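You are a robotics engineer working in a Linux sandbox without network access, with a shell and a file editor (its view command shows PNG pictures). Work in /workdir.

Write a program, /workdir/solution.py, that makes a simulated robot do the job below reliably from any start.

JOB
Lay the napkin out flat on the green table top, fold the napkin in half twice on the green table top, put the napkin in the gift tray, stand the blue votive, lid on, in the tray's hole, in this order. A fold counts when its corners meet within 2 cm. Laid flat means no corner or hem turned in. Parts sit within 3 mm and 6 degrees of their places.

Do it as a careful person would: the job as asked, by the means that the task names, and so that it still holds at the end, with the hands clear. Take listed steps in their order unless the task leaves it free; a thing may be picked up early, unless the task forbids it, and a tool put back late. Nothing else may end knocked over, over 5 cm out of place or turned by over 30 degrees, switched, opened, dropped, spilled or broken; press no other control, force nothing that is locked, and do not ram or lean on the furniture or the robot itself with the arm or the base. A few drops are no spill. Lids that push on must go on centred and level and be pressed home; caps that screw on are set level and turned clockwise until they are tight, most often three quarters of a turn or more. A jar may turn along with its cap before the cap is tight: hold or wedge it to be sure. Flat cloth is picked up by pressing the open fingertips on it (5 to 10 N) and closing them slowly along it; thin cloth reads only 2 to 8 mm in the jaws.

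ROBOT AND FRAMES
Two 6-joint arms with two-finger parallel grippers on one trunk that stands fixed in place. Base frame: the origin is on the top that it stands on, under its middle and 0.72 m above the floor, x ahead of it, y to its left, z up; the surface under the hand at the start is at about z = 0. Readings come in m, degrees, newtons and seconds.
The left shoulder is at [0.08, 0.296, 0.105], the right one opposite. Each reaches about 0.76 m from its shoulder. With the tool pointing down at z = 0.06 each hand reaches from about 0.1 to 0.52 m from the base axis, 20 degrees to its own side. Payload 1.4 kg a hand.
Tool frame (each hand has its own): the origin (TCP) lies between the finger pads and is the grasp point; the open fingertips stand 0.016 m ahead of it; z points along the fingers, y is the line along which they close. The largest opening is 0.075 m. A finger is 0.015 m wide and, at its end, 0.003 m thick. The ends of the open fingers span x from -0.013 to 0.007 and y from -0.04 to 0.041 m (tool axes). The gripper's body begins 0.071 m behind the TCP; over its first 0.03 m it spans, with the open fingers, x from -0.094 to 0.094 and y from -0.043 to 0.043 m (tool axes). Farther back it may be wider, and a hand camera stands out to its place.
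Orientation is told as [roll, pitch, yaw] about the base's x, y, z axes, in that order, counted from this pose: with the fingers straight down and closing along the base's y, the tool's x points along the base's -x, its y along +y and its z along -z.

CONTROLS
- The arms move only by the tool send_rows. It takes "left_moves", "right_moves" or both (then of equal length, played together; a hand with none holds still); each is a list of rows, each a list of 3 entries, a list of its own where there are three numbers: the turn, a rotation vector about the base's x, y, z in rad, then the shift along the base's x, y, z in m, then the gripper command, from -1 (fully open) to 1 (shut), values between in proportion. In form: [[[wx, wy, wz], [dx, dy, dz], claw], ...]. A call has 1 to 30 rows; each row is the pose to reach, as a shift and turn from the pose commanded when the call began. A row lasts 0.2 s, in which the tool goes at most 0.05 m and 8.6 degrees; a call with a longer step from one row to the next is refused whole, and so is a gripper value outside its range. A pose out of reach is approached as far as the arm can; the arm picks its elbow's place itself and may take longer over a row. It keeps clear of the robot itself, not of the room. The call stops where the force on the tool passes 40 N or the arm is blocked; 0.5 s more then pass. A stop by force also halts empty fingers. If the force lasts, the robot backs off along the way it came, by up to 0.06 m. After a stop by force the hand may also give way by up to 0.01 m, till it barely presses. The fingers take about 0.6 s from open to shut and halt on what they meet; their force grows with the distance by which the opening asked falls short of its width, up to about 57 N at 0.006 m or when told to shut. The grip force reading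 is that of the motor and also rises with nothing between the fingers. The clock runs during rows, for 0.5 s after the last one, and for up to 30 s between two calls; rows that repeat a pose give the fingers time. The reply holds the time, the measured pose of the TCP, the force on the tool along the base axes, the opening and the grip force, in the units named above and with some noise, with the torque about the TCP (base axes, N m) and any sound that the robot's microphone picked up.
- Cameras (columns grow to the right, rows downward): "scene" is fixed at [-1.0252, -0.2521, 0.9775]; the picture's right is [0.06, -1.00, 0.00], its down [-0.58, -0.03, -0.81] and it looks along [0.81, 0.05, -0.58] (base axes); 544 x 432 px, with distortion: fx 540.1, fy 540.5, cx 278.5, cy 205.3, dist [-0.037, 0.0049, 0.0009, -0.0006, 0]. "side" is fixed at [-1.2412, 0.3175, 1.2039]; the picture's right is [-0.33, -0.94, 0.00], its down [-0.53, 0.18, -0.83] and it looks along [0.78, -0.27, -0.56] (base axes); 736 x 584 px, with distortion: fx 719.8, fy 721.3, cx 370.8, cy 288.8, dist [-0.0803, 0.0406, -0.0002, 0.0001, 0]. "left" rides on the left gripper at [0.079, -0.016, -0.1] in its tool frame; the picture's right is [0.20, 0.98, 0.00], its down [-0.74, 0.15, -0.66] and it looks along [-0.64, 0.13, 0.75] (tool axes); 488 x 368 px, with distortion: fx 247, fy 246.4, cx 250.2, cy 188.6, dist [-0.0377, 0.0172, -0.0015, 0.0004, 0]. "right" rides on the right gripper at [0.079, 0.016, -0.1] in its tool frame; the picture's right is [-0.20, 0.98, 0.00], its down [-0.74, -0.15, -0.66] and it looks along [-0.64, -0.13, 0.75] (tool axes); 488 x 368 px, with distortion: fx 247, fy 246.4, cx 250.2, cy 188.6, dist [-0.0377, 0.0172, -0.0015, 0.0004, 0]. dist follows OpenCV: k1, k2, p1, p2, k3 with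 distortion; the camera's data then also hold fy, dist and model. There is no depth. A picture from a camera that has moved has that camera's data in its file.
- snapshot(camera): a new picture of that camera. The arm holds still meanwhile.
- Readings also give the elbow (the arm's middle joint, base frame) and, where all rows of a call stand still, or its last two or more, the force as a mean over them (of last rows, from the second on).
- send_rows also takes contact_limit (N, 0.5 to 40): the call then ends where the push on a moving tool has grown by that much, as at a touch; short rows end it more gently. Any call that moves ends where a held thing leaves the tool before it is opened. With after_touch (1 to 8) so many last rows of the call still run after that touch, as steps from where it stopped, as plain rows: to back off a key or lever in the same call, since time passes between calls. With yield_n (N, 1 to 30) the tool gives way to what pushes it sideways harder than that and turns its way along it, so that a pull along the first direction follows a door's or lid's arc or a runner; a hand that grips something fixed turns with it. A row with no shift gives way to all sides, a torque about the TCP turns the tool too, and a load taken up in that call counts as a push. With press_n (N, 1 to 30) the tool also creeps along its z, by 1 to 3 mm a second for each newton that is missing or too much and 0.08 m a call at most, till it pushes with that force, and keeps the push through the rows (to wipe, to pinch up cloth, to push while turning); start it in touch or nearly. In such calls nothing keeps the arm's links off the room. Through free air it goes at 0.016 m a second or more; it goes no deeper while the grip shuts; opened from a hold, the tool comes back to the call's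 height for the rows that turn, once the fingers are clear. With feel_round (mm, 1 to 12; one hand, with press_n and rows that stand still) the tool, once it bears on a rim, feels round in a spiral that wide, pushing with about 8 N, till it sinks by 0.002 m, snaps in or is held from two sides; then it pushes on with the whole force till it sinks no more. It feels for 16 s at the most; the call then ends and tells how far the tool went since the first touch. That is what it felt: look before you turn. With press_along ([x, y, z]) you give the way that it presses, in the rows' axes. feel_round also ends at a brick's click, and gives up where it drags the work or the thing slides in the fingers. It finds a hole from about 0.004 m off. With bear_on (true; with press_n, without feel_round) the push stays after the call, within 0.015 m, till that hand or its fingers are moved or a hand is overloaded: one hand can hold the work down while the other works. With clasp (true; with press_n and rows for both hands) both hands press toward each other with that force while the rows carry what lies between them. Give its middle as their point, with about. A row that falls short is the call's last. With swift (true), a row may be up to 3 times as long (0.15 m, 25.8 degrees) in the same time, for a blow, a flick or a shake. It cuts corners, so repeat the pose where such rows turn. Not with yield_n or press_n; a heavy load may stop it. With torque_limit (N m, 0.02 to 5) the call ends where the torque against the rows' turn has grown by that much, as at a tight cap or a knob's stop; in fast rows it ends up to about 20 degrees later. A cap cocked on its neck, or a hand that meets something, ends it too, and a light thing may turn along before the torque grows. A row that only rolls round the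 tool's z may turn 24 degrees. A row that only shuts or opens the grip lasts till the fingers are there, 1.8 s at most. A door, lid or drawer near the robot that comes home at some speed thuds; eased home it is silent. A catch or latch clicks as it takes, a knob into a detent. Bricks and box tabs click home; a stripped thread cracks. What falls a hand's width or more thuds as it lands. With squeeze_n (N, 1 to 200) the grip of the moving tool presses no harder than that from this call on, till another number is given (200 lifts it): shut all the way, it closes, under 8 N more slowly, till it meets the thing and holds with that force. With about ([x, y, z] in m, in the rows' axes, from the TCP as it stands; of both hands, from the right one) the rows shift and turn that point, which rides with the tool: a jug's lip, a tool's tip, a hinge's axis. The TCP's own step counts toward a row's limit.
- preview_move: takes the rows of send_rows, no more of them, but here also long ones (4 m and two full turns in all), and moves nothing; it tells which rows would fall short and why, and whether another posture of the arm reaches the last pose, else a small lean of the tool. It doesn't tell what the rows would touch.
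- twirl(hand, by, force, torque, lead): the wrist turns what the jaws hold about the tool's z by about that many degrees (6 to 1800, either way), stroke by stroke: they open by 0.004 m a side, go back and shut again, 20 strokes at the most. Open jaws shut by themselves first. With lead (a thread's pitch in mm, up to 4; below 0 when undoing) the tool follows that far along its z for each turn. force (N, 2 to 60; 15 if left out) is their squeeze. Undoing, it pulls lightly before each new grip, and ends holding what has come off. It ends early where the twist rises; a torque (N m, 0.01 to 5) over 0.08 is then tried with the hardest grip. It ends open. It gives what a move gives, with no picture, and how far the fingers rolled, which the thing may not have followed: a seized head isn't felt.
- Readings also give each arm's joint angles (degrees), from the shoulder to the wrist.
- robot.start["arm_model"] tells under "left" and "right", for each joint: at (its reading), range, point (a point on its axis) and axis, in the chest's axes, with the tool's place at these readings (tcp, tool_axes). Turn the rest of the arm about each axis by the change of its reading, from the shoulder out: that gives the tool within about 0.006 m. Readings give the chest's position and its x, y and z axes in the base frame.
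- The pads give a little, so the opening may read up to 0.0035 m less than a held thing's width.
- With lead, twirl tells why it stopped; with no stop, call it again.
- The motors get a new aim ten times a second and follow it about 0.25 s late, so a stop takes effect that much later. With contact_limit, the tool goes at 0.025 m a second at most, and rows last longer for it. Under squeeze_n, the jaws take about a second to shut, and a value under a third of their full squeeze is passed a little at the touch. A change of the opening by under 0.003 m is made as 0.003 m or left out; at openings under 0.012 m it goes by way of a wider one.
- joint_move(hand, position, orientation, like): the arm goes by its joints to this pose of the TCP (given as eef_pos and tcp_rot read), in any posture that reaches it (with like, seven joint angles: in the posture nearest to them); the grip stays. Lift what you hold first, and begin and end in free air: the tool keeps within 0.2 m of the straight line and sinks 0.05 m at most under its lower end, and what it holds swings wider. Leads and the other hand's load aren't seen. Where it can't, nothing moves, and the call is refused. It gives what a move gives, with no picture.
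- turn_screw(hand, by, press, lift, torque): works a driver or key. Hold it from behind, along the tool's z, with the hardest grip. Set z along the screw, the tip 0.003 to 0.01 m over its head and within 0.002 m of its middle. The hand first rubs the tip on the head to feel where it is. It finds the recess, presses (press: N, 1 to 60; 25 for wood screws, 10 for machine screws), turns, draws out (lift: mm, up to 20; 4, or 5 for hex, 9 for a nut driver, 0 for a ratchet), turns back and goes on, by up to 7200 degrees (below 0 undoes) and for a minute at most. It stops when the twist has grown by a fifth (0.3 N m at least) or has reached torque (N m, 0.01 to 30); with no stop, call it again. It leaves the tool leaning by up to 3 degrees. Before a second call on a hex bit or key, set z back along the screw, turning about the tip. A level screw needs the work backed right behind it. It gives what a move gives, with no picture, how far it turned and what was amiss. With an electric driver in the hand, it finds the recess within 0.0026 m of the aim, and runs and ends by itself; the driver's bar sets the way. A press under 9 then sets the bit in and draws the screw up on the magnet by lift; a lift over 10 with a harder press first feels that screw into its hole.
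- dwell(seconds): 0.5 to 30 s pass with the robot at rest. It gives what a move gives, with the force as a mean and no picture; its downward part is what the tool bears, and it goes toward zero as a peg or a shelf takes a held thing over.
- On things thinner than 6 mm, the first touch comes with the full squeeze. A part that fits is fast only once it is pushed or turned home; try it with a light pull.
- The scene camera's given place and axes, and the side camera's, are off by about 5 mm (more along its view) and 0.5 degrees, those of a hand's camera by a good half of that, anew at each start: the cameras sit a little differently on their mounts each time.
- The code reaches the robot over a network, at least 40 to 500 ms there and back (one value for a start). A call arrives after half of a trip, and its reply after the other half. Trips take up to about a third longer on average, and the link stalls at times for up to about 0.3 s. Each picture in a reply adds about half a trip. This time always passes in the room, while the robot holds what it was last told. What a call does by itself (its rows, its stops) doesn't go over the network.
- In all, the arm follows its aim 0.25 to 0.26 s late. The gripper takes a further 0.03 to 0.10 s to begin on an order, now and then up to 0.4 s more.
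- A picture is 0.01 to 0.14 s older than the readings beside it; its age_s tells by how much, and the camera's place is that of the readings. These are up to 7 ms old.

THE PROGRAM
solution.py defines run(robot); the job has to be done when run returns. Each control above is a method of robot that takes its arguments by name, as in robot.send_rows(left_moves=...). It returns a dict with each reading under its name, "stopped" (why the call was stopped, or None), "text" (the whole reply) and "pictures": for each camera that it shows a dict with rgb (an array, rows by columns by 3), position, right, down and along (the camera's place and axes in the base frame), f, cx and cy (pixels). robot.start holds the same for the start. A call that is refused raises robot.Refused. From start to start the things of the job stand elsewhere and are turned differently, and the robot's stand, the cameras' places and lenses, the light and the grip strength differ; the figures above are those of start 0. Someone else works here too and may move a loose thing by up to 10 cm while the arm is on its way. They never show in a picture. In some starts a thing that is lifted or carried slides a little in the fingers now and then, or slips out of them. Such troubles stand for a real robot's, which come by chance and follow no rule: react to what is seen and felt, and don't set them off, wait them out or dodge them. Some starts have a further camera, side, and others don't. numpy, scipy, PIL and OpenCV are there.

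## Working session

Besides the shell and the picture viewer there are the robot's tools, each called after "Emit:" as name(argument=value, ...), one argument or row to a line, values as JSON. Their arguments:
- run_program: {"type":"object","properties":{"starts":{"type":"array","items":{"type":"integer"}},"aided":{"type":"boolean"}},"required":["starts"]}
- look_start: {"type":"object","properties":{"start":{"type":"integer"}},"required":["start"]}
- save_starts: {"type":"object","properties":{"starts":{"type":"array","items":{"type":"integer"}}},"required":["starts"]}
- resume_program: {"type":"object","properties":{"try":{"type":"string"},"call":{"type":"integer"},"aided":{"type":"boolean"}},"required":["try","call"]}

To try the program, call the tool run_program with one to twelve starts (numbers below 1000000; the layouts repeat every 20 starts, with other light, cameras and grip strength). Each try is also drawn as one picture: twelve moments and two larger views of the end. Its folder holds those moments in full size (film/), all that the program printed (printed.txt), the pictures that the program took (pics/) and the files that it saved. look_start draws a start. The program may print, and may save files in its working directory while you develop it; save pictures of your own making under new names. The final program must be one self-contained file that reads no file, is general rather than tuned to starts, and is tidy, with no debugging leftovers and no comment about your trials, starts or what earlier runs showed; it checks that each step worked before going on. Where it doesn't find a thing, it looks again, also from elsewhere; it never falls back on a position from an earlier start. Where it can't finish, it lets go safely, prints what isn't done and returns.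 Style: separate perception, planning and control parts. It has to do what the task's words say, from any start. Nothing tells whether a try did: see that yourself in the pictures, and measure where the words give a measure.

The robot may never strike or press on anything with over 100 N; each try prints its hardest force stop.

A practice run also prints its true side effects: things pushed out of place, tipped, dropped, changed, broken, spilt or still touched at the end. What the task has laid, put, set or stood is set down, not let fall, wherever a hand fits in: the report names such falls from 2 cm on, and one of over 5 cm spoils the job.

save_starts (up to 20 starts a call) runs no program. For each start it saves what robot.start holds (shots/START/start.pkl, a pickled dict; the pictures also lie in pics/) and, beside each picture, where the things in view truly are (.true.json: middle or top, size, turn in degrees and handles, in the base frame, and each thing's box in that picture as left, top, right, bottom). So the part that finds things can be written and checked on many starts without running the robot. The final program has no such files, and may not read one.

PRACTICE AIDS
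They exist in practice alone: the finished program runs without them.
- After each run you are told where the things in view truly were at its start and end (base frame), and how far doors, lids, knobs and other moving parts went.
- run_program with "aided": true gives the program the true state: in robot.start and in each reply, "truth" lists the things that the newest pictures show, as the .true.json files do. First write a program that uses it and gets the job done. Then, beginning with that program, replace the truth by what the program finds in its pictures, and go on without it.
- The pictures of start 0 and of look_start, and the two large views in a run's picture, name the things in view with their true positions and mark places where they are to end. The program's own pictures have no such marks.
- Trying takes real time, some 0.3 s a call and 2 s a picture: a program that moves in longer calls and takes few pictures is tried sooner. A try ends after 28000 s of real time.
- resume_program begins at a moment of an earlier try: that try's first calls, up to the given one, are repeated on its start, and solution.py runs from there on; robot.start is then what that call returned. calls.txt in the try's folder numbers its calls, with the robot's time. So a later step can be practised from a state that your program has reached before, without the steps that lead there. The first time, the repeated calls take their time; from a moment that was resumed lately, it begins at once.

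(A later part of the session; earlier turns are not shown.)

```bash
cd /workdir; cat src/k_flatplan.py src/k_foldplan.py
```

```text
class Lay:
    """A way to lay the cloth down: the held edge runs along y through `point`, with that share of it on the first
    hold's side, and the rest trails from it away from the robot (`trail` 1) or toward it (-1)."""

    def __init__(self, point, share, trail, worth=1.0):
        self.point, self.share, self.trail, self.worth = np.array(point), share, trail, worth
        self.line, self.hands = -trail * np.pi / 2, HANDS[::trail]

    def places(self, width):
        return [self.point + (s - self.share) * width * heading(self.line) for s in (0, 1)]


NEAR_LAY, FAR_LAY = Lay([0.064, 0.0], 0.5, 1), Lay([0.34, 0.0], 0.5, -1, 0.6)       # between the mast and the sill
HEAP_LAY = Lay([0.315, 0.0], 0.5, -1, 0.6)
CORNER_LAYS = Lay([0.064, 0.125], 0, 1), Lay([0.064, -0.125], 1, 1)       # the side at the held corner stays in reach


class Spread:
    """Two holds on one edge, the cloth lying to the left of the way from the first to the second. They are at most
    `widest` apart on the cloth, and `whole` if they are surely the edge's ends. `promise` tells what spreading them will do."""

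    def __init__(self, holds, widest, promise, lays, whole=False):
        self.holds, self.widest, self.promise, self.lays, self.whole = holds, widest, promise, lays, whole
        self.carry = self.lay = None

    def plan(self, arms):
        """Chooses how to lay the cloth down and how to hold it; returns the worth of that."""
        line, best = bearing(self.holds[1].point - self.holds[0].point), 0.0
        for lay in self.lays:
            swing = wrap(lay.line - line)
            if abs(swing) < np.radians(115) and lay.worth > best:
                goals = [hold.moved(place, swing + wrap(line + back - hold.line))
                         for hold, place, back in zip(self.holds, lay.places(self.widest), (0.0, np.pi))]
                carry = Carry(arms, dict(zip(lay.hands, self.holds)), dict(zip(lay.hands, goals)))
                worth = lay.worth / (1 + 0.03 * carry.cost)
                if worth > best:
                    best, self.carry, self.lay = worth, carry, lay
        return self.promise * best

    def region(self):
        """Points all over where the cloth will lie."""
        first, second = self.lay.places(min(self.widest, SIDE) + 0.04)
        return np.array([at_height(first + (second - first) * a + [self.lay.trail * SIDE * b, 0.0], 0.0)
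                         for a in np.linspace(0, 1, 5) for b in np.linspace(0, 1, 5) if a in (0, 1) or b in (0, 0.5, 1)])


class Hang:
    """The way of the two hands that hold a spread, from their `aims` on the table up and down again."""

    FARTHEST = 0.38        # hanging cloth stays in front of the sill

    def __init__(self, spread, arms, aims):
        self.arms, self.carry, self.trail = arms, spread.carry, np.array([spread.lay.trail, 0.0])
        self.points, self.yaws = {h: aims[h][0] for h in HANDS}, {h: yaw_of(aims[h][1]) for h in HANDS}
        left, right = (self.carry.lay[h].place + self.carry.lay[h].gather for h in HANDS)
        self.taken, self.laid, self.end = (self.points["left"] - self.points["right"])[:2], left - right, (left + right) / 2
        self.widest = np.linalg.norm(self.laid) + 0.028
        self.gap = min(np.linalg.norm(self.taken), self.widest)
        self.top = 0.31 if spread.whole else 0.33       # a corner may hang lower than a side is long
        self.over = np.array([0.21, self.end[1]])

    def stage(self, centre, z, gap=None, done=1.0):
        """The hands that share of the way through their turn; one that would be too far swings round the other."""
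        gap = gap or self.gap
        across = gap * heading(bearing(self.taken) + done * wrap(bearing(self.laid) - bearing(self.taken)))
        places = {h: centre + SIGN[h] * across / 2 for h in HANDS}
        near, far = sorted(HANDS, key=lambda h: places[h][0])
        places[near][0] = np.clip(places[near][0], 0.07, self.FARTHEST)
        ahead = min(abs(across[0]), self.FARTHEST - places[near][0])
        places[far] = places[near] + [ahead, SIGN[far] * np.sign(across[1]) * np.sqrt(gap ** 2 - ahead ** 2)]
        back = wrap(bearing(places["left"] - places["right"]) - bearing(across))
        return {h: Move.easy(self.arms[h], at_height(places[h], z), self.yaws[h] + done * self.carry.turns[h] + back) for h in HANDS}

    def lift(self):
        middle = (self.points["left"] + self.points["right"])[:2] / 2
        return [{h: Move(self.points[h] + UP * 0.04) for h in HANDS}, self.stage((2 * middle + self.over) / 3, 0.15, done=0.35),
                self.stage((middle + 2 * self.over) / 3, 0.24, done=0.7), self.stage(self.over, self.top)]

    def stretched(self):
        return self.stage(self.over, self.top, self.widest)

    def shake(self):
        return [self.stage(self.over + [x, 0.0], self.top + z) for x, z in [(0.04, 0.02), (-0.04, 0.0)] * 3]

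    def ready(self):
        return self.stage(np.array([0.228 if self.trail[0] > 0 else 0.07, self.end[1]]), self.top)

    def lay(self):
        """Stages and speeds. Toward the wall the hem is tossed out under the sill, so that it is drawn back taut."""
        if self.trail[0] > 0:
            way = [(0.36, self.top, 0.34), (0.36, self.top - 0.005, 0.17), (0.355, 0.09 + self.top / 2, 0.4)]
        else:
            way = [(0.036, self.top - 0.025, 0.1), (0.08, self.top - 0.06, 0.17)]
        way.append((self.end[0] + 0.044 * self.trail[0], 0.035, 0.17))
        stages = [(self.stage(np.array([x, self.end[1]]), z), speed) for x, z, speed in way]
        lowest = {h: Move(tip_over(self.end + SIGN[h] * self.gap / 2 * unit(self.laid), 0.008, p.axes), p.axes)
                  for h, p in self.carry.lay.items()}
        low = {h: Move(move.point + at_height(0.009 * self.trail, 0.008), move.axes) for h, move in lowest.items()}
        return stages + [(low, 0.17), (lowest, 0.17)]


def hold_at_end(napkin, point, line):
    """A hold where the outline comes to an end, be that a corner or not."""
    points = napkin.points[:, :2]
    return Hold(point, bearing(points[np.linalg.norm(points - point, axis=1) < 0.05].mean(0) - point), line, care=1.0)


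def outermost(napkin, direction, line):
    """A hold at the end of the cloth that lies farthest in that direction."""
    return hold_at_end(napkin, napkin.points[np.argmax(napkin.points[:, :2] @ heading(direction)), :2], line)


def corner_spreads(napkin, corners):
    """Spreads by two corners that may be neighbours: they lay the napkin out."""
    for a, b in itertools.permutations(corners, 2):
        apart, line = np.linalg.norm(b.point - a.point), bearing(b.point - a.point)
        holds = Hold.at_corner(a, 0), Hold.at_corner(b, 1)
        askew = max(abs(wrap(holds[0].line - line)), abs(wrap(holds[1].line - line - np.pi)))
        if not 0.22 < apart < SIDE + 0.02 or askew > np.radians(55):
            continue
        off = np.linalg.norm(napkin.edge_from(a, 0) - b.point, axis=1)
        length = max(np.argmin(off) * TopView.CELL, apart) if off.min(initial=1.0) < 0.01 else max(apart, SIDE - 0.03)
        agree = napkin.squarish or (a.hemmed_side, b.hemmed_side) == ((0, 1) if a.hem == b.hem else (1, 0))
        promise = (a.score * b.score) ** 0.33 * np.interp(SIDE - length, [0.0, 0.035, 0.09], [1.7, 1.1, 0.6])
        promise *= (1.0 if agree else 0.7) * napkin.edge_likeness(a.point, b.point) / (1 + 0.3 * askew)
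        yield Spread(holds, SIDE, promise, [NEAR_LAY, FAR_LAY], agree and length > SIDE - 0.03)


def edge_spreads(napkin, corners):
    """Spreads by a corner and the far end of one of its edges: they bare the edge on its other side."""
    for corner, side in itertools.product(corners, (0, 1)):
        edge, sense = napkin.edge_from(corner, side), 1 - 2 * side
        end = max(edge, key=lambda point: point @ heading(bearing(corner.sides[side]) + 0.1 * sense), default=corner.point)
        apart, line = np.linalg.norm(end - corner.point), bearing(end - corner.point)
        bend = sense * wrap(line - bearing(corner.sides[side]))
        if apart > 0.21 and np.radians(-20) < bend < np.radians(36):
            holds = Hold.at_corner(corner, side), hold_at_end(napkin, end, line + np.pi)
            promise = corner.score ** 0.6 * np.interp(apart, [0.21, 0.28], [0.6, 0.9]) * (1 - (bend / np.radians(55)) ** 2)
            promise *= napkin.edge_likeness(*(corner.point, end)[::sense]) * (0.6 if napkin.squarish else 1.0)
            yield Spread(holds[::sense], SIDE + 0.005, promise, [CORNER_LAYS[side], FAR_LAY])


def blind_spreads(napkin):
    """Spreads by the two ends of a heap: a corner then hangs lowest, and comes to lie open toward the robot."""
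    for line in np.radians([90, 70, 110, 50, 130, 30, 150]):
        holds = outermost(napkin, line + np.pi, line), outermost(napkin, line, line + np.pi)
        apart = np.linalg.norm(holds[1].point - holds[0].point)
        if apart > 0.19:
            promise = (0.4 + 0.5 * min(apart, SIDE)) * np.interp(napkin.area / SIDE ** 2, [0.4, 0.7], [1.0, 0.5])
            yield Spread(holds, SIDE + 0.05, promise, [HEAP_LAY])


def best_spread(napkin, arms, tried):
    """The most promising spread that the arms can make, or None. The pairs of points in `tried` have been of little use."""
    heaped = napkin.area < 0.31 * SIDE ** 2
    corners = [c for c in (napkin.square_corners() if napkin.squarish else napkin.corners()) if c.score > (0.9 if heaped else 0.15)][:6]
    spreads = [*corner_spreads(napkin, corners), *edge_spreads(napkin, corners), *blind_spreads(napkin)]
    for spread in spreads:
        points = [hold.point for hold in spread.holds]
        spread.promise *= 0.6 ** sum(cdist(points, pair).min(1).max() < 0.05 for pair in tried)
    best, best_worth = None, 0.08
    for spread in sorted(spreads, key=lambda s: -s.promise):
        if spread.promise > best_worth:
            worth = spread.plan(arms)
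            if worth > best_worth:
                best, best_worth = spread, worth
    return best


def best_streak(napkin, arms, tried):
    """The hand and the pinch for picking the cloth up by one end, or None."""
    options = []
    for direction, (hand, arm) in itertools.product(YAWS[::3], arms.items()):
        hold = outermost(napkin, direction, direction + np.pi)
        grips = Grips(arm, hold)
        if len(grips.q):
            stale = sum(cdist([hold.point], pair).min() < 0.05 for pair in tried)
            outlying = np.linalg.norm(hold.point - napkin.points[:, :2].mean(0))
            options.append((0.2 * grips.costs[0] + stale - 5 * outlying, hand, hold.pinch(grips.axes[0])))
    return min(options, key=lambda option: option[0])[1:] if options else None
class Abreast:
    """Both hands on a line through `centre`, the left one ahead in the direction `line`, each closing across it.
    They lean `apart` (left, right), and `tilt` (left, right) makes the fingers point to the right of the line.
    With their cameras turned `inward`, hands that differ in tilt can be close together without leaning apart."""

    def __init__(self, centre, line, z, apart=0.0, tilt=0.0, inward=False):
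        self.centre, self.line, self.z, self.inward = np.array(centre), line, z, inward
        self.apart, self.tilt = (dict(zip(HANDS, np.radians(np.broadcast_to(x, 2)))) for x in (apart, tilt))

    def axes(self, hand):
        along = at_height(heading(self.line), 0.0)
        yaw = self.line - np.pi * ((hand == "left") != self.inward)
        return turn(-self.tilt[hand] * along) @ turn(SIGN[hand] * self.apart[hand] * np.cross(UP, along)) @ tool_axes(yaw)

    def move(self, hand, gap):
        return Move(at_height(self.centre + SIGN[hand] * gap / 2 * heading(self.line), self.z), self.axes(hand))


class Fold:
    """A fold made from the middle: both hands pinch the cloth on the line of the fold and lift it till its two halves
    hang side by side (`lift`), then draw it down onto the table (`lay`). The half on the trailing side ends on top."""

    def __init__(self, places, openings, apart, stretch, inward=False):
        self.centre, self.line = (places["left"] + places["right"]) / 2, bearing(places["left"] - places["right"])
        self.gap, self.inward = np.linalg.norm(places["left"] - places["right"]) + stretch + 0.001, inward
        stand = Abreast(self.centre, self.line, 0.0, apart, 0.0, inward)
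        self.pinches = {h: Pinch(places[h], stand.axes(h), opening, SIGN[h] * stretch * heading(self.line))
                        for h, opening in zip(HANDS, openings)}
        self.lift, self.lay, self.trail = [], [], 0.0

    def landing(self, end, trail, heights, apart, tilts):
        """The stages from where the cloth hangs free to where the fold lies at `end`."""
        self.trail = trail
        return [Abreast(end + run * heading(trail), trail + np.pi / 2, z, lean, tilt, self.inward)
                for run, z, lean, tilt in zip((0.17, 0.137, 0.022, 0.0), heights, apart, tilts)]


def first_fold(corners):
    """For the flat napkin with these corners. The strip is laid with its open side away from the robot."""
    places = {}
    for hand, near, far in (("right", *corners[:2]), ("left", *corners[:1:-1])):
        hidden = SIDE - np.linalg.norm(near - far)       # in ripples, most of them in the near half
        places[hand] = far + unit(near - far) * (SIDE / 2 - 0.003 - 0.25 * hidden)
    across = unit(places["left"] - places["right"])
    fold = Fold({h: places[h] - SIGN[h] * 0.018 * across for h in HANDS}, (0.032, 0.032), 7, 0.007)
    top, *fold.lay = fold.landing(np.array([0.143, 0.0]), 0.0, (0.172, 0.125, 0.025, 0.012), (14, 14, 7, 4), (32, 26, 3, -2))
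    fold.lift = [Abreast(fold.centre, fold.line, z, apart, tilt) for z, apart, tilt in ((0.1, 10, 0), (0.172, 14, 12))] + [top]
    return fold


def second_fold(corners):
    """For the strip with these corners. The right hand takes its open side, and the fold is laid toward the right."""
    along = unit(corners[3] - corners[0])       # the first fold's own line, which is to come to lie on itself
    middle, across = corners.mean(0) + 0.003 * along, left_of(along)
    near, far = (crossing(middle, across, a, b - a) for a, b in (corners[::3], corners[1:3]))
    fold = Fold({"right": far + 0.025 * across, "left": near - 0.016 * across}, (0.032, 0.052), (0, -4), 0.0, inward=True)
    top, *fold.lay = fold.landing(np.array([0.187, -0.11]), np.radians(86), (0.17, 0.125, 0.027, 0.014), [0] * 4,
                                  ((-8, 32), (-5, 35), (0, 40), (0, 42)))
    fold.lift = [Abreast(fold.centre + [0.0, 0.02], fold.line, 0.09, (0, -2), (-3, 37), True), top]
    return fold


def corner_wipe(arm, corners, index):
    """The pinch that, when undone, pins the cloth with one finger and wipes that corner flat with the other."""
    inward = unit(unit(corners[index - 1] - corners[index]) + unit(corners[(index + 1) % 4] - corners[index]))
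    place = corners[index] + 0.05 * inward
    yaw = arm.facing(place) + wrap(bearing(inward) + np.pi / 2 - arm.facing(place), np.pi)
    return Pinch(place, tool_axes(yaw), 0.04, 0.024 * inward)


class Delivery:
    """The folded napkin's way into the tray. One hand draws it by the side that faces the tray, low enough for the
    rest to trail: first by pressing on it (`slide`), till the wrist can keep its turn all the way, then in a pinch."""

    OPENING, INSET, OFF_MIDDLE = 0.06, 0.014, 0.012

    def __init__(self, arm, corners, tray):
        self.arm = arm
        middles = (corners + np.roll(corners, -1, 0)) / 2
        side = int(np.argmax(middles @ (tray.place[:2] - corners.mean(0))))
        along = unit(corners[(side + 1) % 4] - corners[side])
        ahead, away = -left_of(along), along * np.sign(along[0])
        self.yaw, self.start = bearing(ahead), middles[side] - self.INSET * ahead
        gather = away * self.OPENING / 2
        self.pinch = Pinch(self.start + self.OFF_MIDDLE * away - gather, tool_axes(self.yaw), self.OPENING, gather)
        self.slide = None
        if abs(wrap(self.yaw - arm.facing(self.pinch.place))) > np.radians(112):
            way = self._way(tray)
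            self.slide = Pinch(self.start, tool_axes(self.yaw + np.pi), self.OPENING)
            self.slide_end = Move(at_height(arm.chain.foot + [0.19, 0.0] - 0.025 * way, 0.0), tool_axes(bearing(-way)))

    def _way(self, tray):
        """The direction in which the napkin goes into the tray."""
        return tray.axes[:2, 0] * np.sign(tray.axes[:2, 0] @ heading(self.yaw))

    def _move(self, xy, z, way):
        outreach = np.linalg.norm(xy - self.arm.chain.foot)
        return Move(at_height(xy, z), tool_axes(bearing(way), way * 2.4 * max(outreach - 0.4, 0.0)))

    def _end(self, tray):
        way = self._way(tray)
        return tray.at(BED_MIDDLE)[:2] + 0.071 * way + self.OFF_MIDDLE * left_of(way) * np.sign(left_of(way)[0]), way

    def approach(self, tray):
        """Along the table to just before the tray."""
        end, way = self._end(tray)
        first = self.pinch.place + self.pinch.gather + 0.025 * heading(self.yaw)
        return [self._move(first, 0.03, heading(self.yaw)), self._move(end - 0.36 * way + [0.02, 0.0], 0.05, way)]

    def entry(self, tray):
        """Over the rim and down into the compartment."""
        end, way = self._end(tray)
        return [self._move(end - run * way, z, way) for run, z in ((0.278, 0.08), (0.118, 0.08), (0.038, 0.045), (0.0, 0.016))]
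```

```bash
cd /workdir; cat src/m_hands.py src/p_job.py
```

```text
class Hands:
    """What the hands do with cloth."""

    PINCH_PRESS, RELEASE_PRESS, SQUEEZE = 7.5, 3, 52
    THINNEST, TIGHT = 0.0004, 0.0045       # openings: with any cloth, and with all layers clamped

    def __init__(self, motion, eyes):
        self.motion, self.eyes = motion, eyes

    def park(self, hand, aside=0.12, roll=0.0):
        """Takes the hand out of the other one's way, to that far outside its own foot."""
        motion, arm = self.motion, self.motion.arms[hand]
        point = at_height(arm.chain.foot + [0.15, SIGN[hand] * aside], 0.15)
        motion.travel({hand: arm.reach(point, arm.easy_axes(point, arm.facing(point) + roll)[None])[0][0]}, FULL_OPENING)

    def holds_cloth(self, *hands):
        return all(self.THINNEST < self.motion.reading(h, "opening") < 0.02 for h in hands)

    def through(self, stages, **options):
        """Takes both hands through the stages; returns whether they got there with the cloth."""
        return (not self.motion.go({h: [stage[h] for stage in stages] for h in HANDS}, slack=0.06, **options)
                and self.holds_cloth(*HANDS))

    def press(self, moves, force, speed=0.18, **options):
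        """Sets the fingers on the table just below them and plays the moves, keeping up their push."""
        motion = self.motion
        paths = motion.plan(moves, speed, least_rows=3)[0]
        motion.play({h: [(motion.aimed_joints(h), motion.opening[h])] * 5 + path for h, path in paths.items()},
                    rest=1, press_n=force, press_along=[0, 0, -1], **options)

    def hover(self, pinches):
        """Brings the open hands above their pinches."""
        postures, neighbour = {}, None
        for hand, pinch in pinches.items():
            arm = self.motion.arms[hand]
            q, reached = arm.reach(at_height(pinch.place, 0.004), pinch.axes[None])
            postures[hand], miss = arm.follow(at_height(pinch.place, 0.07), pinch.axes, q[0], neighbour)
            neighbour = arm.balls(postures[hand])
            if not reached[0] or miss > 0.02:
                return False
        return not self.motion.travel(postures, FULL_OPENING, floor=0.06)

    def look_again(self, hand, pinch, napkin):
        """Aims the pinch anew from close by. Returns whether the cloth is still where it was."""
        view = self.eyes.picture(hand)
        if pinch.corner:
            corners = ClothView(view, pinch.corner.point, 0.08, self.eyes.open_table).corners()
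            offsets = [c.point - pinch.corner.point for c in corners if c.score > 0.6 * pinch.corner.score]
            offset = min(offsets, key=np.linalg.norm, default=np.ones(2))
            if np.linalg.norm(offset) < 0.012:
                pinch.place = pinch.place + offset
                return True
        return not napkin.has_moved(view, 0.018 if napkin.area < 0.8 * SIDE ** 2 else 0.007)

    def come_down(self, pinches, napkin):
        """Brings the open fingers down onto the cloth. With a map of the napkin, the hands look first."""
        if not self.hover(pinches) or napkin and not all(self.look_again(h, p, napkin) for h, p in pinches.items()):
            return False
        return self.touch_down(pinches)

    def touch_down(self, pinches):
        return not self.motion.go({h: [Move(tip_over(p.place, z, p.axes), p.axes, p.opening) for z in (0.02, 0.006)]
                                   for h, p in pinches.items()}, speed=0.12, least_rows=2)

    def pinch(self, pinches, napkin=None):
        """Pinches up the cloth; returns whether all the hands hold it. A hand that comes up empty tries again."""
        motion = self.motion
        down = self.come_down(pinches, napkin)
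        for tries_left in (2, 1, 0):
            if not down:
                break
            self.press({h: [Move(motion.aim(h)[0] + at_height(p.gather, 0.0) * share, opening=p.opening * (1 - share))
                            for share in (0.5, 1.0)] for h, p in pinches.items()}, self.PINCH_PRESS, squeeze_n=self.SQUEEZE)
            pinches = {h: p.bolder() for h, p in pinches.items() if not self.holds_cloth(h)}
            if not pinches:
                return True
            if tries_left:
                motion.go({h: Move(motion.aim(h)[0] + UP * 0.018, opening=0.02) for h in pinches}, least_rows=3)
                down = self.touch_down(pinches)
        return False

    def unpinch(self, pinches, wider=0.014):
        """Undoes pinches on the table, the fingers wiping the cloth back to where they took it from."""
        motion = self.motion
        self.press({h: [Move(motion.aim(h)[0] - at_height(p.gather, 0.0) * share * (1 + wider / p.opening),
                             opening=(p.opening + wider) * share) for share in (0.4, 0.7, 1.0)] for h, p in pinches.items()},
                   self.RELEASE_PRESS)

    def put_down(self, pinches):
        """Lowers whatever the hands hold to the table and lets go."""
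        motion = self.motion
        shut = {h: p for h, p in pinches.items() if motion.opening[h] < 0.02}
        aims = {h: motion.aim(h) for h in shut}
        if any(point[2] > 0.02 for point, _ in aims.values()):
            middle = np.mean([point for point, _ in aims.values()], axis=0)
            shift = np.array([np.clip(middle[0] - middle[2], 0.14, 0.28) - middle[0], 0.0])
            motion.go({h: Move.easy(motion.arms[h], at_height(point[:2] + shift, 0.012), yaw_of(axes)) for h, (point, axes) in aims.items()},
                      slack=0.06)
            motion.go({h: Move(opening=Hold.OPENING) for h in shut}, least_rows=3)
        elif shut:
            self.unpinch(shut, wider=0.004)

    def draw_out(self, hand):
        """Hangs the cloth from the one hand that holds it, draws it across the middle of the table and lets go."""
        motion, (point, axes) = self.motion, self.motion.aim(hand)
        way = [at_height(point, max(point[2], 0.12))]
        way += [[0.22, SIGN[hand] * y, z] for y, z in ((-0.14, 0.4), (0.0, 0.2), (0.13, 0.04), (0.17, 0.012))]
        if motion.go({hand: [Move.easy(motion.arms[hand], place, yaw_of(axes)) for place in way]}, speed=0.22, slack=0.06):
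            return False
        return not motion.go({hand: Move(opening=Hold.OPENING)}, least_rows=3)

    def streak(self, hand, pinch, napkin):
        """Draws the cloth out from one pinch."""
        self.park(OTHER[hand])
        done = self.pinch({hand: pinch}, napkin) and self.draw_out(hand)
        self.put_down({hand: pinch})
        return done

    def spread(self, spread, napkin):
        """Hangs the cloth from two pinches, draws it taut and lays it down. If a hand loses it, the other draws it out."""
        if self.pinch(spread.carry.take, napkin):
            hang = Hang(spread, self.motion.arms, {h: self.motion.aim(h) for h in HANDS})
            if self.hang_up(hang) and self.lay_down(hang):
                self.unpinch(spread.carry.lay)
                return True
            for hand in HANDS:
                if self.holds_cloth(hand) and not self.holds_cloth(OTHER[hand]) and self.motion.aim(hand)[0][2] > 0.06:
                    self.park(OTHER[hand])
                    self.draw_out(hand)
        self.put_down(spread.carry.take)
        return False

    def gap(self):
        return float(np.linalg.norm((self.motion.tip("left")[0] - self.motion.tip("right")[0])[:2]))

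    def hang_up(self, hang):
        """Lifts the cloth and draws it taut; returns whether it hangs so."""
        if not self.through(hang.lift(), speed=0.2):
            return False
        self.through([hang.stretched()], contact_limit=7)
        hang.gap = np.clip(self.gap() - 0.003, hang.gap, hang.widest)
        return self.holds_cloth(*HANDS)

    def lay_down(self, hang):
        """Shakes the cloth out, lets it come to rest and lays it down."""
        stages, speeds = zip(*hang.lay())
        return (self.through(hang.shake() + [hang.ready()], speed=[0.5] * 6 + [0.15], rest=5)
                and self.through(stages, speed=speeds))

    def iron(self, wipes):
        """Wipes curls out of corners."""
        shut = {h: Pinch(p.place, p.axes, 0.003) for h, p in wipes.items()}
        if self.hover(shut) and self.touch_down(shut):
            self.unpinch(wipes)

    def pinch_in_turn(self, fold, napkin):
        """For pinches too close for two upright hands: the right hand goes first and stays tilted out of the way."""
        motion, tilted = self.motion, Abreast(fold.centre, fold.line, 0.0, -2, 42, fold.inward).axes("right")
        self.park("left", aside=-0.02, roll=-1.6)
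        if not self.pinch({"right": fold.pinches["right"]}, napkin):
            return False
        place = motion.aim("right")[0]
        motion.go({"right": [Move(at_height(place, 0.007)), Move(at_height(place, 0.014), tilted)]})
        return self.holds_cloth("right") and self.pinch({"left": fold.pinches["left"]})

    def fold(self, fold, napkin):
        """Makes the fold; returns whether the cloth was held till it lay on the table."""
        motion = self.motion
        if self.pinch_in_turn(fold, napkin) if fold.inward else self.pinch(fold.pinches, napkin):
            lift, lay = ([{h: stage.move(h, fold.gap) for h in HANDS} for stage in stages] for stages in (fold.lift, fold.lay))
            if self.through(lift, speed=0.13, rest=2) and self.through(lay, speed=0.15):
                back = at_height(-heading(fold.trail), 0.0)
                motion.go({h: Move(motion.aim(h)[0] + 0.012 * back, opening=0.025) for h in HANDS}, least_rows=4)
                motion.go({h: [Move(motion.aim(h)[0] + 0.025 * back + UP * z) for z in (0.003, 0.06)] for h in HANDS}, speed=0.1)
                return True
        self.put_down(fold.pinches)
        return False

    def slide(self, hand, delivery, napkin):
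        """Draws the folded napkin along the table under the fingertips."""
        if self.come_down({hand: delivery.slide}, napkin):
            end = delivery.slide_end
            self.press({hand: Move(at_height(end.point, self.motion.aim(hand)[0][2]), end.axes)}, self.RELEASE_PRESS, speed=0.07)

    def deliver(self, hand, delivery, napkin, tray, find_tray):
        """Draws the folded napkin into the tray, which `find_tray` finds again on the way."""
        motion = self.motion
        if self.pinch({hand: delivery.pinch}, napkin) and not motion.go({hand: delivery.approach(tray)}, speed=0.15, rest=1):
            tray = find_tray()
            if self.holds_cloth(hand) and not motion.go({hand: delivery.entry(tray)}, speed=0.15):
                turned = yaw_of(motion.aim(hand)[1]) - delivery.yaw
                gather = turn(UP * turned)[:2, :2] @ delivery.pinch.gather
                self.unpinch({hand: Pinch(motion.aim(hand)[0], None, delivery.OPENING, gather)}, wider=0.004)
                return True
        self.put_down({hand: delivery.pinch})
        return False
class Job:
    """The steps of the job, each checked by looking."""

    ROUNDS, TRIES = 8, 4

    def __init__(self, motion, eyes):
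        self.motion, self.eyes = motion, eyes
        self.hands, self.parts = Hands(motion, eyes), Parts(motion, eyes)
        self.tray = self.votive = self.lid = None

    def survey(self, region):
        """Looks at the napkin, which is expected in that region, until its whole outline has been seen."""
        napkin = ClothMap([0.2, 0.0], 0.4, self.eyes.open_table)
        middle = region[:, 1].mean()
        targets = {h: region[SIGN[h] * (region[:, 1] - middle) > -0.03] for h in HANDS}
        for count in range(4):
            for view in self.eyes.look(targets):
                napkin.add(view)
            rim = napkin.unseen_rim()
            if napkin.area < 0.004:
                targets = {h: disc_points([0.2, SIGN[h] * (0.1 + 0.08 * count)], 0.22) for h in HANDS}
            elif len(rim) < 60:
                break
            else:
                targets = {self.parts.nearest_hand(np.median(rim, axis=0)): rim[::len(rim) // 24]}
        if napkin.area < 0.004:
            raise Unfinished("the napkin was not found")
        return napkin

    def survey_anew(self):
        scene = ClothView(self.eyes.picture("scene"), [0.2, 0.0], 0.4, self.eyes.open_table, z=0.02)
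        return self.survey(disc_points(np.median(scene.points[scene.cloth], axis=0) if scene.area > 0.002 else [0.2, 0.0], 0.17))

    @staticmethod
    def lies_flat(napkin):
        box = napkin.quadrangle()
        sides = np.linalg.norm(box - np.roll(box, 1, 0), axis=1)
        corners = [c.point for c in napkin.corners() if c.score > 0.15]
        return (napkin.area > 0.92 * SIDE ** 2 and np.all(np.abs(sides - SIDE) < 0.016) and len(corners) >= 4
                and cdist(box, corners).min(1).max() < 0.016)

    def flatten(self, napkin):
        tried = []
        for _ in range(self.ROUNDS):
            if self.lies_flat(napkin):
                break
            spread = best_spread(napkin, self.motion.arms, tried)
            streak = None if spread else best_streak(napkin, self.motion.arms, tried)
            if spread and self.hands.spread(spread, napkin):
                napkin, tried = self.survey(spread.region()), [spread.lay.places(min(spread.widest, SIDE))]
            elif streak and self.hands.streak(*streak, napkin):
                napkin, tried = self.survey(disc_points([0.22, 0.0], 0.2)), []
            elif spread or streak:
                tried.append([hold.point for hold in spread.holds] if spread else [streak[1].place])
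                napkin = self.survey_anew()
            else:
                raise Unfinished("the napkin is out of reach")
        return napkin

    def fold(self, plan, napkin):
        fold = plan(napkin.quadrangle())
        done = self.hands.fold(fold, napkin)
        end = fold.lay[-1]
        length = np.linalg.norm(fold.pinches["left"].place - fold.pinches["right"].place) + 0.06
        region = np.array([at_height(end.centre + a * length / 2 * heading(end.line) + b * heading(fold.trail), 0.0)
                           for a in np.linspace(-1, 1, 5) for b in (-0.02, 0.07, 0.16)])
        return done, self.survey(region)

    def find_tray(self):
        self.tray = self.parts.search("tray", lambda view: view.tray(), 0.15, self.tray)[0]

    def see_tray(self, view):
        self.tray = view.tray(self.tray) or view.tray() or self.tray
        return self.tray

    def put_in_tray(self, napkin):
        self.find_tray()
        hand = self.parts.nearest_hand(self.tray.place)
        self.hands.park(OTHER[hand])
        delivery = Delivery(self.motion.arms[hand], napkin.quadrangle(), self.tray)
        if delivery.slide:
            self.hands.slide(hand, delivery, napkin)
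            napkin = self.survey(disc_points(delivery.slide_end.point[:2] - 0.065 * heading(delivery.yaw), 0.12))
            self.hands.park(OTHER[hand])
            delivery = Delivery(self.motion.arms[hand], napkin.quadrangle(), self.tray)
        return self.hands.deliver(hand, delivery, napkin, self.tray, lambda: self.see_tray(self.parts.see(hand)))

    def move_part(self, shape, pose, fin_yaw, target, clear, hover, force, home):
        """Takes the lid or the votive and seats it at the place that `target` tells, from a picture or from memory.
        Returns whether it has been let go there."""
        parts, hand = self.parts, self.parts.nearest_hand(pose.place)
        cost, q = part_grip(self.motion.arms[hand], shape, pose, fin_yaw)
        held = parts.take(hand, shape, pose, q) if np.isfinite(cost) else None
        if held is None:
            return False
        for _ in range(3):
            if parts.carry(hand, shape, held, target(None), clear):
                held, place = parts.lower(hand, shape, held, target, [hover, hover])
                if place is not None and parts.seat(hand, held, place, force, home):
                    parts.let_go(hand, shape)
                    return True
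            if not parts.holds(hand, shape):
                break
        parts.set_back(hand, shape, held, pose.place)
        return False

    def lid_seat(self, view):
        found = view and (view.round_thing_near(VOTIVE, self.votive) or view.round_thing(VOTIVE))
        self.votive = found or self.votive
        return self.votive.place + UP * LID_SEAT if found or not view else None

    def hole_floor(self, view):
        hole = view and view.hole(self.see_tray(view))
        return (hole.place if hole else self.tray.at(HOLE_MIDDLE)) + UP * (TRAY_FLOOR - HOLE_MIDDLE[2])

    def put_lid_on(self):
        parts = self.parts
        for _ in range(self.TRIES):
            self.votive = parts.search("votive", lambda view: view.round_thing(VOTIVE), 0.03, self.votive)[0]
            self.lid, view = parts.search("lid", lambda view: view.round_thing(LID), 0.03, self.lid)
            if self.move_part(LID, self.lid, view.fin_yaw(self.lid), self.lid_seat, 0.088, 0.02, 10, -0.002):
                shut = parts.see(parts.nearest_hand(self.votive.place)).round_thing_near(SHUT_VOTIVE, self.votive)
                if shut:
                    self.votive = shut
                    return
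        raise Unfinished("the lid is not on the votive")

    def stand_votive(self):
        parts = self.parts
        for _ in range(self.TRIES):
            self.find_tray()
            self.votive = parts.search("votive", lambda view: view.round_thing(SHUT_VOTIVE), 0.03, self.votive)[0]
            if self.move_part(SHUT_VOTIVE, self.votive, None, self.hole_floor, 0.058, 0.036, 6, 0.005):
                view = parts.see(parts.nearest_hand(self.tray.place))
                place = self.hole_floor(None)
                standing = view.round_thing_near(SHUT_VOTIVE, Pose(place))
                if standing and np.linalg.norm(standing.place - place) < 0.01:
                    return
        raise Unfinished("the votive does not stand in the tray's hole")
```

```bash
cd /workdir; cat lib/exp.py lib/dev.py lib/fake.py; cat /tmp/w/driver.py; cat solution.py; cat /tmp/w/plan2.py; sed -n 1,125p lib/x.py | grep -n "^def " 
```

```text
"""development wrappers: logging of every step"""
from dev import *
import dev
L,Rr=HANDS
class Spy:
    def __init__(s,rb): s.rb=rb;s.start=rb.start;s.Refused=rb.Refused;s.n=0
    def __getattr__(s,k):
        f=getattr(s.rb,k)
        def g(**o):
            r=f(**o);s.n+=1
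            st=r.get('stopped');short=[l for l in r.get('text','').split('\n') if 'short' in l or 'keep' in l or 'sound' in l.lower()]
            if (st and 'contact_limit' not in o) or short: log('   !',k,r.get('clock'),(st or '')[:160],[x[:200] for x in short])
            return r
        return g
def wrapm(obj,name,after,before=None):
    f=getattr(obj,name)
    def g(*a,**k):
        if before:before(*a,**k)
        r=f(*a,**k)
        if after:after(r,*a,**k)
        return r
    setattr(obj,name,g)
def mm(x):return (1000*np.asarray(x)).round().astype(int).tolist()
def spread_of(P): return round(1000*cdist(P[:,:2],P[:,:2]).max())
def fold_gaps(P):
    d=np.linalg.norm(P[:,:2]-np.roll(P,-1,0)[:,:2],axis=1);return mm(d[::2] if d[::2].sum()<d[1::2].sum() else d[1::2])
def setup(robot,resume=None):
    st=robot.start;spy=Spy(robot);m=Motion(spy,MODEL)
    if st['clock']>0:
        K=pickle.load(open(f'/workdir/runs/{resume}/calib.pkl','rb'))
        for h in HANDS:
            o=m.reply[h+'_opening'];m.opening[h]=0 if o<.012 else o
        e=DevEyes.__new__(DevEyes);e.motion=m;e.shots=[];e.tag='';e.truth=st.get('truth');e.tints,room,e.calibration=K
        e.cameras=e.calibration.cameras;e.room=Room(room.table_back,[a.chain.foot for a in m.arms.values()])
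        for h,a in e.calibration.arms.items():m.arms[h].offset,m.arms[h].base,m.arms[h].room=a.offset,a.base,e.room
        e.calibration.arms=m.arms
    else: e=DevEyes(m,st)
    J=Job(m,e);H=J.hands;P=J.parts;n=[0];clock=lambda:f"t{m.reply['clock']:.0f} #{spy.n}";K={};J.K=K;J.clock=clock
    def tr(r,c):
        for t in e.truth or []:
            if 'centre' in t:K[t['name'][-3:]]=t
    wrapm(e,'picture',tr)
    def pre(*a,**k): e.tag=f's{n[0]}';n[0]+=1
    def sv(M,*a,**k):
        pickle.dump((e.tints,e.room,e.calibration),open('calib.pkl','wb'));T=K.get('kin');cs=M.corners();out=[]
        for c in cs:
            t='-'
            if T:
                Q=np.array(T['own_corners']);G=c.eye+(Q-c.eye)*((c.eye[2]-.001)/(c.eye[2]-Q[:,2:]));d=np.linalg.norm(G[:,:2]-c.point,axis=1)
                if d.min()<.012:t=int(d.argmin())
            if c.score>.2 or t!='-':out.append(f"{c.score:.2f}{'W' if c.hem else 'O'}{c.hemmed_side}:{t}")
        box=M.quadrangle()
        log('SURVEY',e.tag,clock(),'views',len(M.views),'area %.2f'%(M.area/SIDE**2),mm(np.linalg.norm(box-np.roll(box,-1,0),axis=1)),T and T['lies_open'],*out)
        if T:Q=np.array(T['own_corners']);log('    true',mm(Q),mm(np.linalg.norm(Q-np.roll(Q,-1,0),axis=1)),spread_of(Q))
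        e.tag='close'
    wrapm(J,'survey',sv,pre)
    def pl(r,ps,*a):
        for h,p in ps.items():log('   pinch',h[0],clock(),mm(p.place),'lean %.0f yaw %.0f'%(np.degrees(np.arcsin(p.axes[2,0])),np.degrees(yaw_of(p.axes))),'tip',mm(m.tip(h)[0]),m.reply[h+'_opening'],'OK' if r else 'FAIL')
    wrapm(H,'pinch',pl)
    wrapm(H,'look_again',lambda r,h,*a:r or log('   moved',h));wrapm(H,'hover',lambda r,ps:r or log('   no hover'))
    def sp(s,*a):
        log('SPREAD',''.join('C' if x.corner else 'p' for x in s.holds),'promise %.2f whole %d trail %.0f cost %.2f'%(s.promise,s.whole,s.lay.trail,s.carry.cost),
            [mm(x.point) for x in s.holds],'askew',[round(np.degrees(wrap(yaw_of(s.carry.take[h].axes)+np.pi/2-x.line,np.pi))) for h,x in zip(s.lay.hands,s.holds)])
    wrapm(H,'spread',lambda r,*a:r or log(' spread FAILED',clock()),sp)
    def top(r,stages,**k):
        if k.get('rest')==5 and J.diagnose:
            e.tag='hang'+str(n[0]-1);e.picture('scene');e.tag='close';T=K.get('kin');T and log('   hang',mm(T['own_corners']),'gap',mm(H.gap()),m.reply['left_opening'],m.reply['right_opening'])
    J.diagnose=True;wrapm(H,'through',top)
    def pr(r,moves,force,**k):
        for h in moves:
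            if 'squeeze_n' in k and not H.holds_cloth(h):
                log('   EMPTY',h,mm(m.tip(h)[0]),m.reply[h+'_opening'],m.reply[h+'_force'])
                if J.diagnose:e.tag='empty';e.picture(h);e.tag='close'
    wrapm(H,'press',pr)
    wrapm(H,'streak',lambda r,*a:log(' streak done',r,clock()),lambda h,*a:log('STREAK',h))
    wrapm(H,'fold',lambda r,*a:log(' fold done',r,clock()),lambda *a:log('FOLD',clock()))
    wrapm(H,'deliver',lambda r,*a:log(' deliver done',r,clock()),lambda *a:log('DELIVER',clock()))
    wrapm(H,'through',lambda r,st,**k:r or 'contact_limit' in k or log('   through failed',m.reply['left_opening'],m.reply['right_opening'],mm(m.tip(L)[0]),mm(m.tip(Rr)[0])))
    def gl(r,goals,*a,**k):
        if r and 'contact_limit' not in k:log('   go:',r[:60],{h[0]:mm(m.aim(h)[0]) for h in goals})
        if k.get('contact_limit')==7:log('   stretch',bool(r),mm(m.tip(L)[0]-m.tip(Rr)[0]),m.reply['left_force'],m.reply['right_force'])
    wrapm(m,'go',gl);wrapm(m,'travel',lambda r,h,*a,**k:r and log('   travel:',list(h),r[:60]))
    def st(tag,r=None):log('  ',tag,clock(),r,'tip',mm(m.tip(Rr)[0]),m.reply['right_opening'],*[f"{k} {mm(K[k]['centre'])} {K[k]['tilt']}" for k in('lid','dle') if k in K])
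    wrapm(P,'search',lambda r,name,*a:st('found '+name,mm(r[0].place)),lambda name,*a:setattr(e,'tag','find'+name[0]))
    wrapm(P,'take',lambda r,*a:st('took',r and mm(r.place)),lambda *a:setattr(e,'tag','take'))
    wrapm(P,'carry',lambda r,*a:r or st('carry failed'))
    wrapm(P,'lower',lambda r,*a:st('lowered',(mm(r[0].place),None if r[1] is None else mm(r[1]))),lambda *a:setattr(e,'tag','lower'))
    wrapm(P,'seat',lambda r,h,held,place,*a:st('seated',(r,mm(P.height(h,held)-place[2]))),lambda *a:setattr(e,'tag','seat'))
    wrapm(P,'set_back',lambda r,*a:st('set back'))
    return J
import pickle, glob, numpy as np, builtins, time, copy
for f in sorted(glob.glob('/workdir/src/[a-y]_*.py')): exec(compile(open(f).read(),f,'exec'))
np.set_printoptions(precision=3,suppress=True,linewidth=170)
S0=pickle.load(open('/workdir/shots/0/start.pkl','rb'));MODEL=S0['arm_model']
R=np.radians
def log(*a,**k):
    with open('log.txt','a') as f: builtins.print(*a,file=f,**k)
def slim(r): return {k:v for k,v in r.items() if k not in('pictures','text','arm_model','truth')}
class DevEyes(Eyes):
    """saves every prepared view"""
    def __init__(s,m,start): s.shots=[];s.tag='start';s.truth=start.get('truth');super().__init__(m,start)
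    def picture(s,c):
        r=s.motion.robot.snapshot(camera=c);s.truth=r.get('truth');return s._prepare(c,r['pictures'][c])
    def _prepare(s,c,p):
        v=super()._prepare(c,p)
        rec=dict(cam=c,tag=s.tag,pic=p,truth=s.truth,state=slim(s.motion.reply),place=v.place,axes=v.axes,free=np.packbits(v.free),tint=v.colours.tint)
        with open('shots.pkl','ab') as f: pickle.dump(rec,f)
        v.index=len(s.shots);s.shots.append(1);return v
    def nap(s):
        for t in s.truth or []:
            if t['name']=='napkin':return t
def load_shots(run):
    out=[]
    with open(f'/workdir/runs/{run}/shots.pkl','rb') as f:
        while True:
            try: out.append(pickle.load(f))
            except EOFError: break
    return out[0] if isinstance(out[0],list) else out
def view_of(s):
    v=View(s['pic'])
    if 'place' in s:
        v.place,v.axes=s['place'],s['axes'];v.free=np.unpackbits(s['free'])[:v.free.size].reshape(v.free.shape)>0
    v.colours=Colours(v,s.get('tint'));return v
def truth_of(s,name='napkin'):
    for t in s['truth'] or []:
        if t['name']==name and 'centre' in t:return t
def say(m,h,tag=''):
    L=m.reply;log(tag,h,L['clock'],'aim',m.aim(h)[0],'tip',m.tip(h)[0],'F',L[h+'_force'],'open',L[h+'_opening'],L[h+'_gripper_force'],(L['stopped'] or '')[:70])
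"""kinematic stand-in for the robot: checks rows and returns saved pictures"""
from dev import *
class Fake:
    class Refused(Exception):pass
    def __init__(s,n=0):
        s.start=pickle.load(open(f'/workdir/shots/{n}/start.pkl','rb'));s.m=Motion(s,MODEL);s.r=slim(s.start);s.q={h:s.m.read_joints(h) for h in HANDS};s.worst=1
        s.cams={h:HandCamera(View(s.start['pictures'][h]),*s.m.arms[h].chain.pose(s.q[h])) for h in HANDS}
        for a in s.m.arms.values():a.room=Room(3,[])if 0 else Room(3,[np.array([5,5.])])
    def send_rows(s,left_moves=None,right_moves=None,**o):
        for h,rows in(('left',left_moves),('right',right_moves)):
            if not rows:continue
            a=s.m.arms[h];p0,r0=a.chain.pose(s.q[h]);pp,pr=p0,r0;assert len(rows)<=30
            for w,d,c in rows:
                p,r=p0+d,turn(w)@r0;k=3 if o.get('swift') else 1;assert np.linalg.norm(p-pp)<.05*k and np.linalg.norm(turn_vector(r@pr.T))<R(8.6)*k;pp,pr=p,r
                for _ in range(8):
                    pos,ax,pts,sp,_b=a.chain.state(s.q[h]);J=np.vstack([np.cross(sp,pos-pts).T,sp.T]);s.q[h]=s.q[h]+np.linalg.lstsq(J,np.r_[p-pos,turn_vector(r@ax.T)],rcond=1e-3)[0]
                if 'contact_limit' in o and a.tip(s.q[h])[0][2]<.003:break
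            s.r[h+'_eef_pos']=list(a.chain.pose(s.q[h])[0]);s.r[h+'_joint angles']=list(np.insert(np.degrees(s.q[h]),2,0));s.r[h+'_opening']=max((1-c)/2*.075,.0015)
        s.r['clock']=round(s.r['clock']+.2*len(left_moves or right_moves)+.7,1);s.r['text']='';s.r['stopped']='touch' if 'contact_limit' in o else None
        return dict(s.r)
    def snapshot(s,camera):
        p=dict(s.start['pictures'][camera])
        if camera in HANDS:
            pos,ax=s.m.arms[camera].chain.pose(s.q[camera]);c=s.cams[camera];p['position']=pos+ax@c.place;p['right'],p['down'],p['along']=c.axes@ax.T
            v=View(p);u=np.dstack(np.meshgrid(np.arange(488.),np.arange(368.)));P=v.on_level(u.reshape(-1,2)).reshape(368,488,3)
            img=np.zeros((368,488,3),np.uint8)+np.uint8([150,140,135]);img[(P[...,0]>-.052)&(P[...,0]<.446)&(P[...,1]>-1.005)&(P[...,1]<.366)]=[140,158,138]
            cen,ang=s.napkin;Q=(P[...,:2]-cen)@np.array([heading(ang),heading(ang+np.pi/2)]).T+.15;ins=np.all((Q>0)&(Q<.3),-1)
            img[ins]=[200,105,80];img[ins&(Q[...,0]%.0375<.0094)]=[225,205,190];p['rgb']=cv2.GaussianBlur(img,(0,0),.8)
        return dict(pictures={camera:p})
    napkin=(np.array([.207,0]),.0)
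def verbose(m):
    old=m.go
    def go(goals,speed=.18,least_rows=1,**o):
        P,miss=m.plan(goals,speed,least_rows)
        if miss>.004:
            print('MISS',round(miss,3))
            for i in range(0,len(next(iter(P.values()))) if miss>.012 else 0,3):
                print('  ',*[f"{h[0]} {m.arms[h].tip(P[h][i][0])[0]} {np.degrees(P[h][i][0]).round()} {m.arms[h].clearance(P[h][i][0],m.arms[OTHER[h]].balls(P[OTHER[h]][i][0]) if OTHER[h] in P else m.balls(OTHER[h])):.3f}" for h in P])
        return old(goals,speed,least_rows,**o)
    m.go=go
import sys; sys.path.insert(0,'/workdir/lib')
from x import *
import traceback
def run(robot):
    J=setup(robot);m,H=J.motion,J.hands
    C=lambda:np.array(J.K['kin']['own_corners'])
    try:
        n=J.flatten(J.survey_anew());log('FLAT',J.lies_flat(n),J.K['kin']['lies_open'],J.clock())
        if n.area>.85*SIDE**2:
            ok,n=J.fold(first_fold,n);log('FOLD1',ok,fold_gaps(C()),mm(n.quadrangle()),J.clock())
            if ok:ok,n=J.fold(second_fold,n);log('FOLD2',ok,spread_of(C()),mm(n.quadrangle()),J.clock())
            if ok:
                ok=J.put_in_tray(n);J.eyes.tag='tray';J.eyes.look({Rr:disc_points(J.tray.place,.17)});log('TRAY',ok,spread_of(C()),mm(C()),J.clock())
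    except Exception: log(traceback.format_exc())
import sys; sys.path.insert(0,'/workdir/lib')
from x import *
def run(robot):
    J=setup(robot,'068_start114');m,H,e=J.motion,J.hands,J.eyes;J.diagnose=False
    C=lambda:np.array(J.K['kin']['own_corners'])
    n=saved_map(J,'068_start114','s0');n.has_moved=lambda *a:False
    wrapm(H,'pinch',lambda r,ps,*a:truth(J,'f2a',list(ps)[0]))
    wrapm(H,'through',lambda r,st,**k:k.get('rest')==2 and truth(J,'f2hang',Rr))
    H.fold(second_fold(n.quadrangle()),n);P=truth(J,'up',Rr);log('SPREAD',spread_of(P))
import sys;sys.path.insert(0,'/tmp/w')
from plan import *
open('log.txt','w')
J=fresh();m,H=J.motion,J.hands
def rect(c,a,l,w):return np.array([np.array(c)+sx*w/2*heading(a)+sy*l/2*heading(a+np.pi/2) for sx,sy in((-1,-1),(1,-1),(1,1),(-1,1))])
def room():return m.arms[L].room_beside(m.aimed_joints(L),m.balls(Rr))
def th(r,st,**k):
    log('   at',*[f"{h[0]} {mm(m.aim(h)[0])} dev {np.degrees(np.linalg.norm(turn_vector(st[-1][h].axes@m.aim(h)[1].T))):.0f}" for h in HANDS],'room %.3f'%room())
wrapm(H,'through',th)
wrapm(H,'pinch',lambda r,ps,*a:log('   dev',[np.degrees(turn_vector(p.axes.T@m.aim(h)[1])).round(1) for h,p in ps.items()],'room %.3f'%room()))
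wrapm(H,'iron',lambda r,ps,*a:log('   pat',J.clock(),[np.degrees(turn_vector(p.axes.T@m.aim(h)[1])).round(1) for h,p in ps.items()],'room %.3f'%room()))
for da,dx in ((0,0),(.06,.008),(-.06,-.008)):
    H.fold(first_fold(rect([.22,0],da,.32,.315)),True)
    J.eyes.look({h:disc_points([.22,SIGN[h]*.08],.1) for h in HANDS})
    q=rect([.212+dx,0],da/2,.322,.16)
    H.iron({Rr:corner_wipe(m.arms[Rr],q,1),L:corner_wipe(m.arms[L],q,2)})
    H.fold(second_fold(q),True)
    J.eyes.look({h:disc_points([.22,SIGN[h]*.08],.1) for h in HANDS})
print(open('log.txt').read())
3:def nap(e,cam='scene'):
5:def drag(J,strokes,force=3,yaws=None):
15:def view(J,tag,h,c,r):
17:def grip_at(J,h,hold,yaw):
19:def corner_hold(P,i,margin=.01):
21:def shot(J,tag,*hs):
25:def post(J,h,p,ax):
27:def iron(J,h,corner,inw,yaw,depth=.05,force=3):
33:def mid_pinch(J,pts,axs,opening=.036,force=6):
42:def both_views(J,tag,c=(.215,0),r=.16):
45:def press(J,moves,force,settle=5,**o):
48:def pinch2(J,starts,ends,axs,opening=.036,force=6,**o):
57:def lean_axes(yaw,apart,toward):
60:def fold1(J,P,bias=.003):
73:def fold2(J,c,yaw=0,bias=.007,op=.06):
76:def tighten(J,hs):
83:def box_of(J,v,c):
86:def variant(name):
91:def pair_at(c,line,half,z,apart,tilt=0,yawoff=None):
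99:def thru(m,*st,**o):
102:def report(m,tag,want=None):
104:def at_pt(m,h,p,yaw,extra=(0,0)):
107:def unpinch(J,shifts,opening=.05,force=3):
111:def tight2(J,h,fake=False):
118:def saved_map(J,run,tag):
123:def truth(J,tag,cam='scene'):
```

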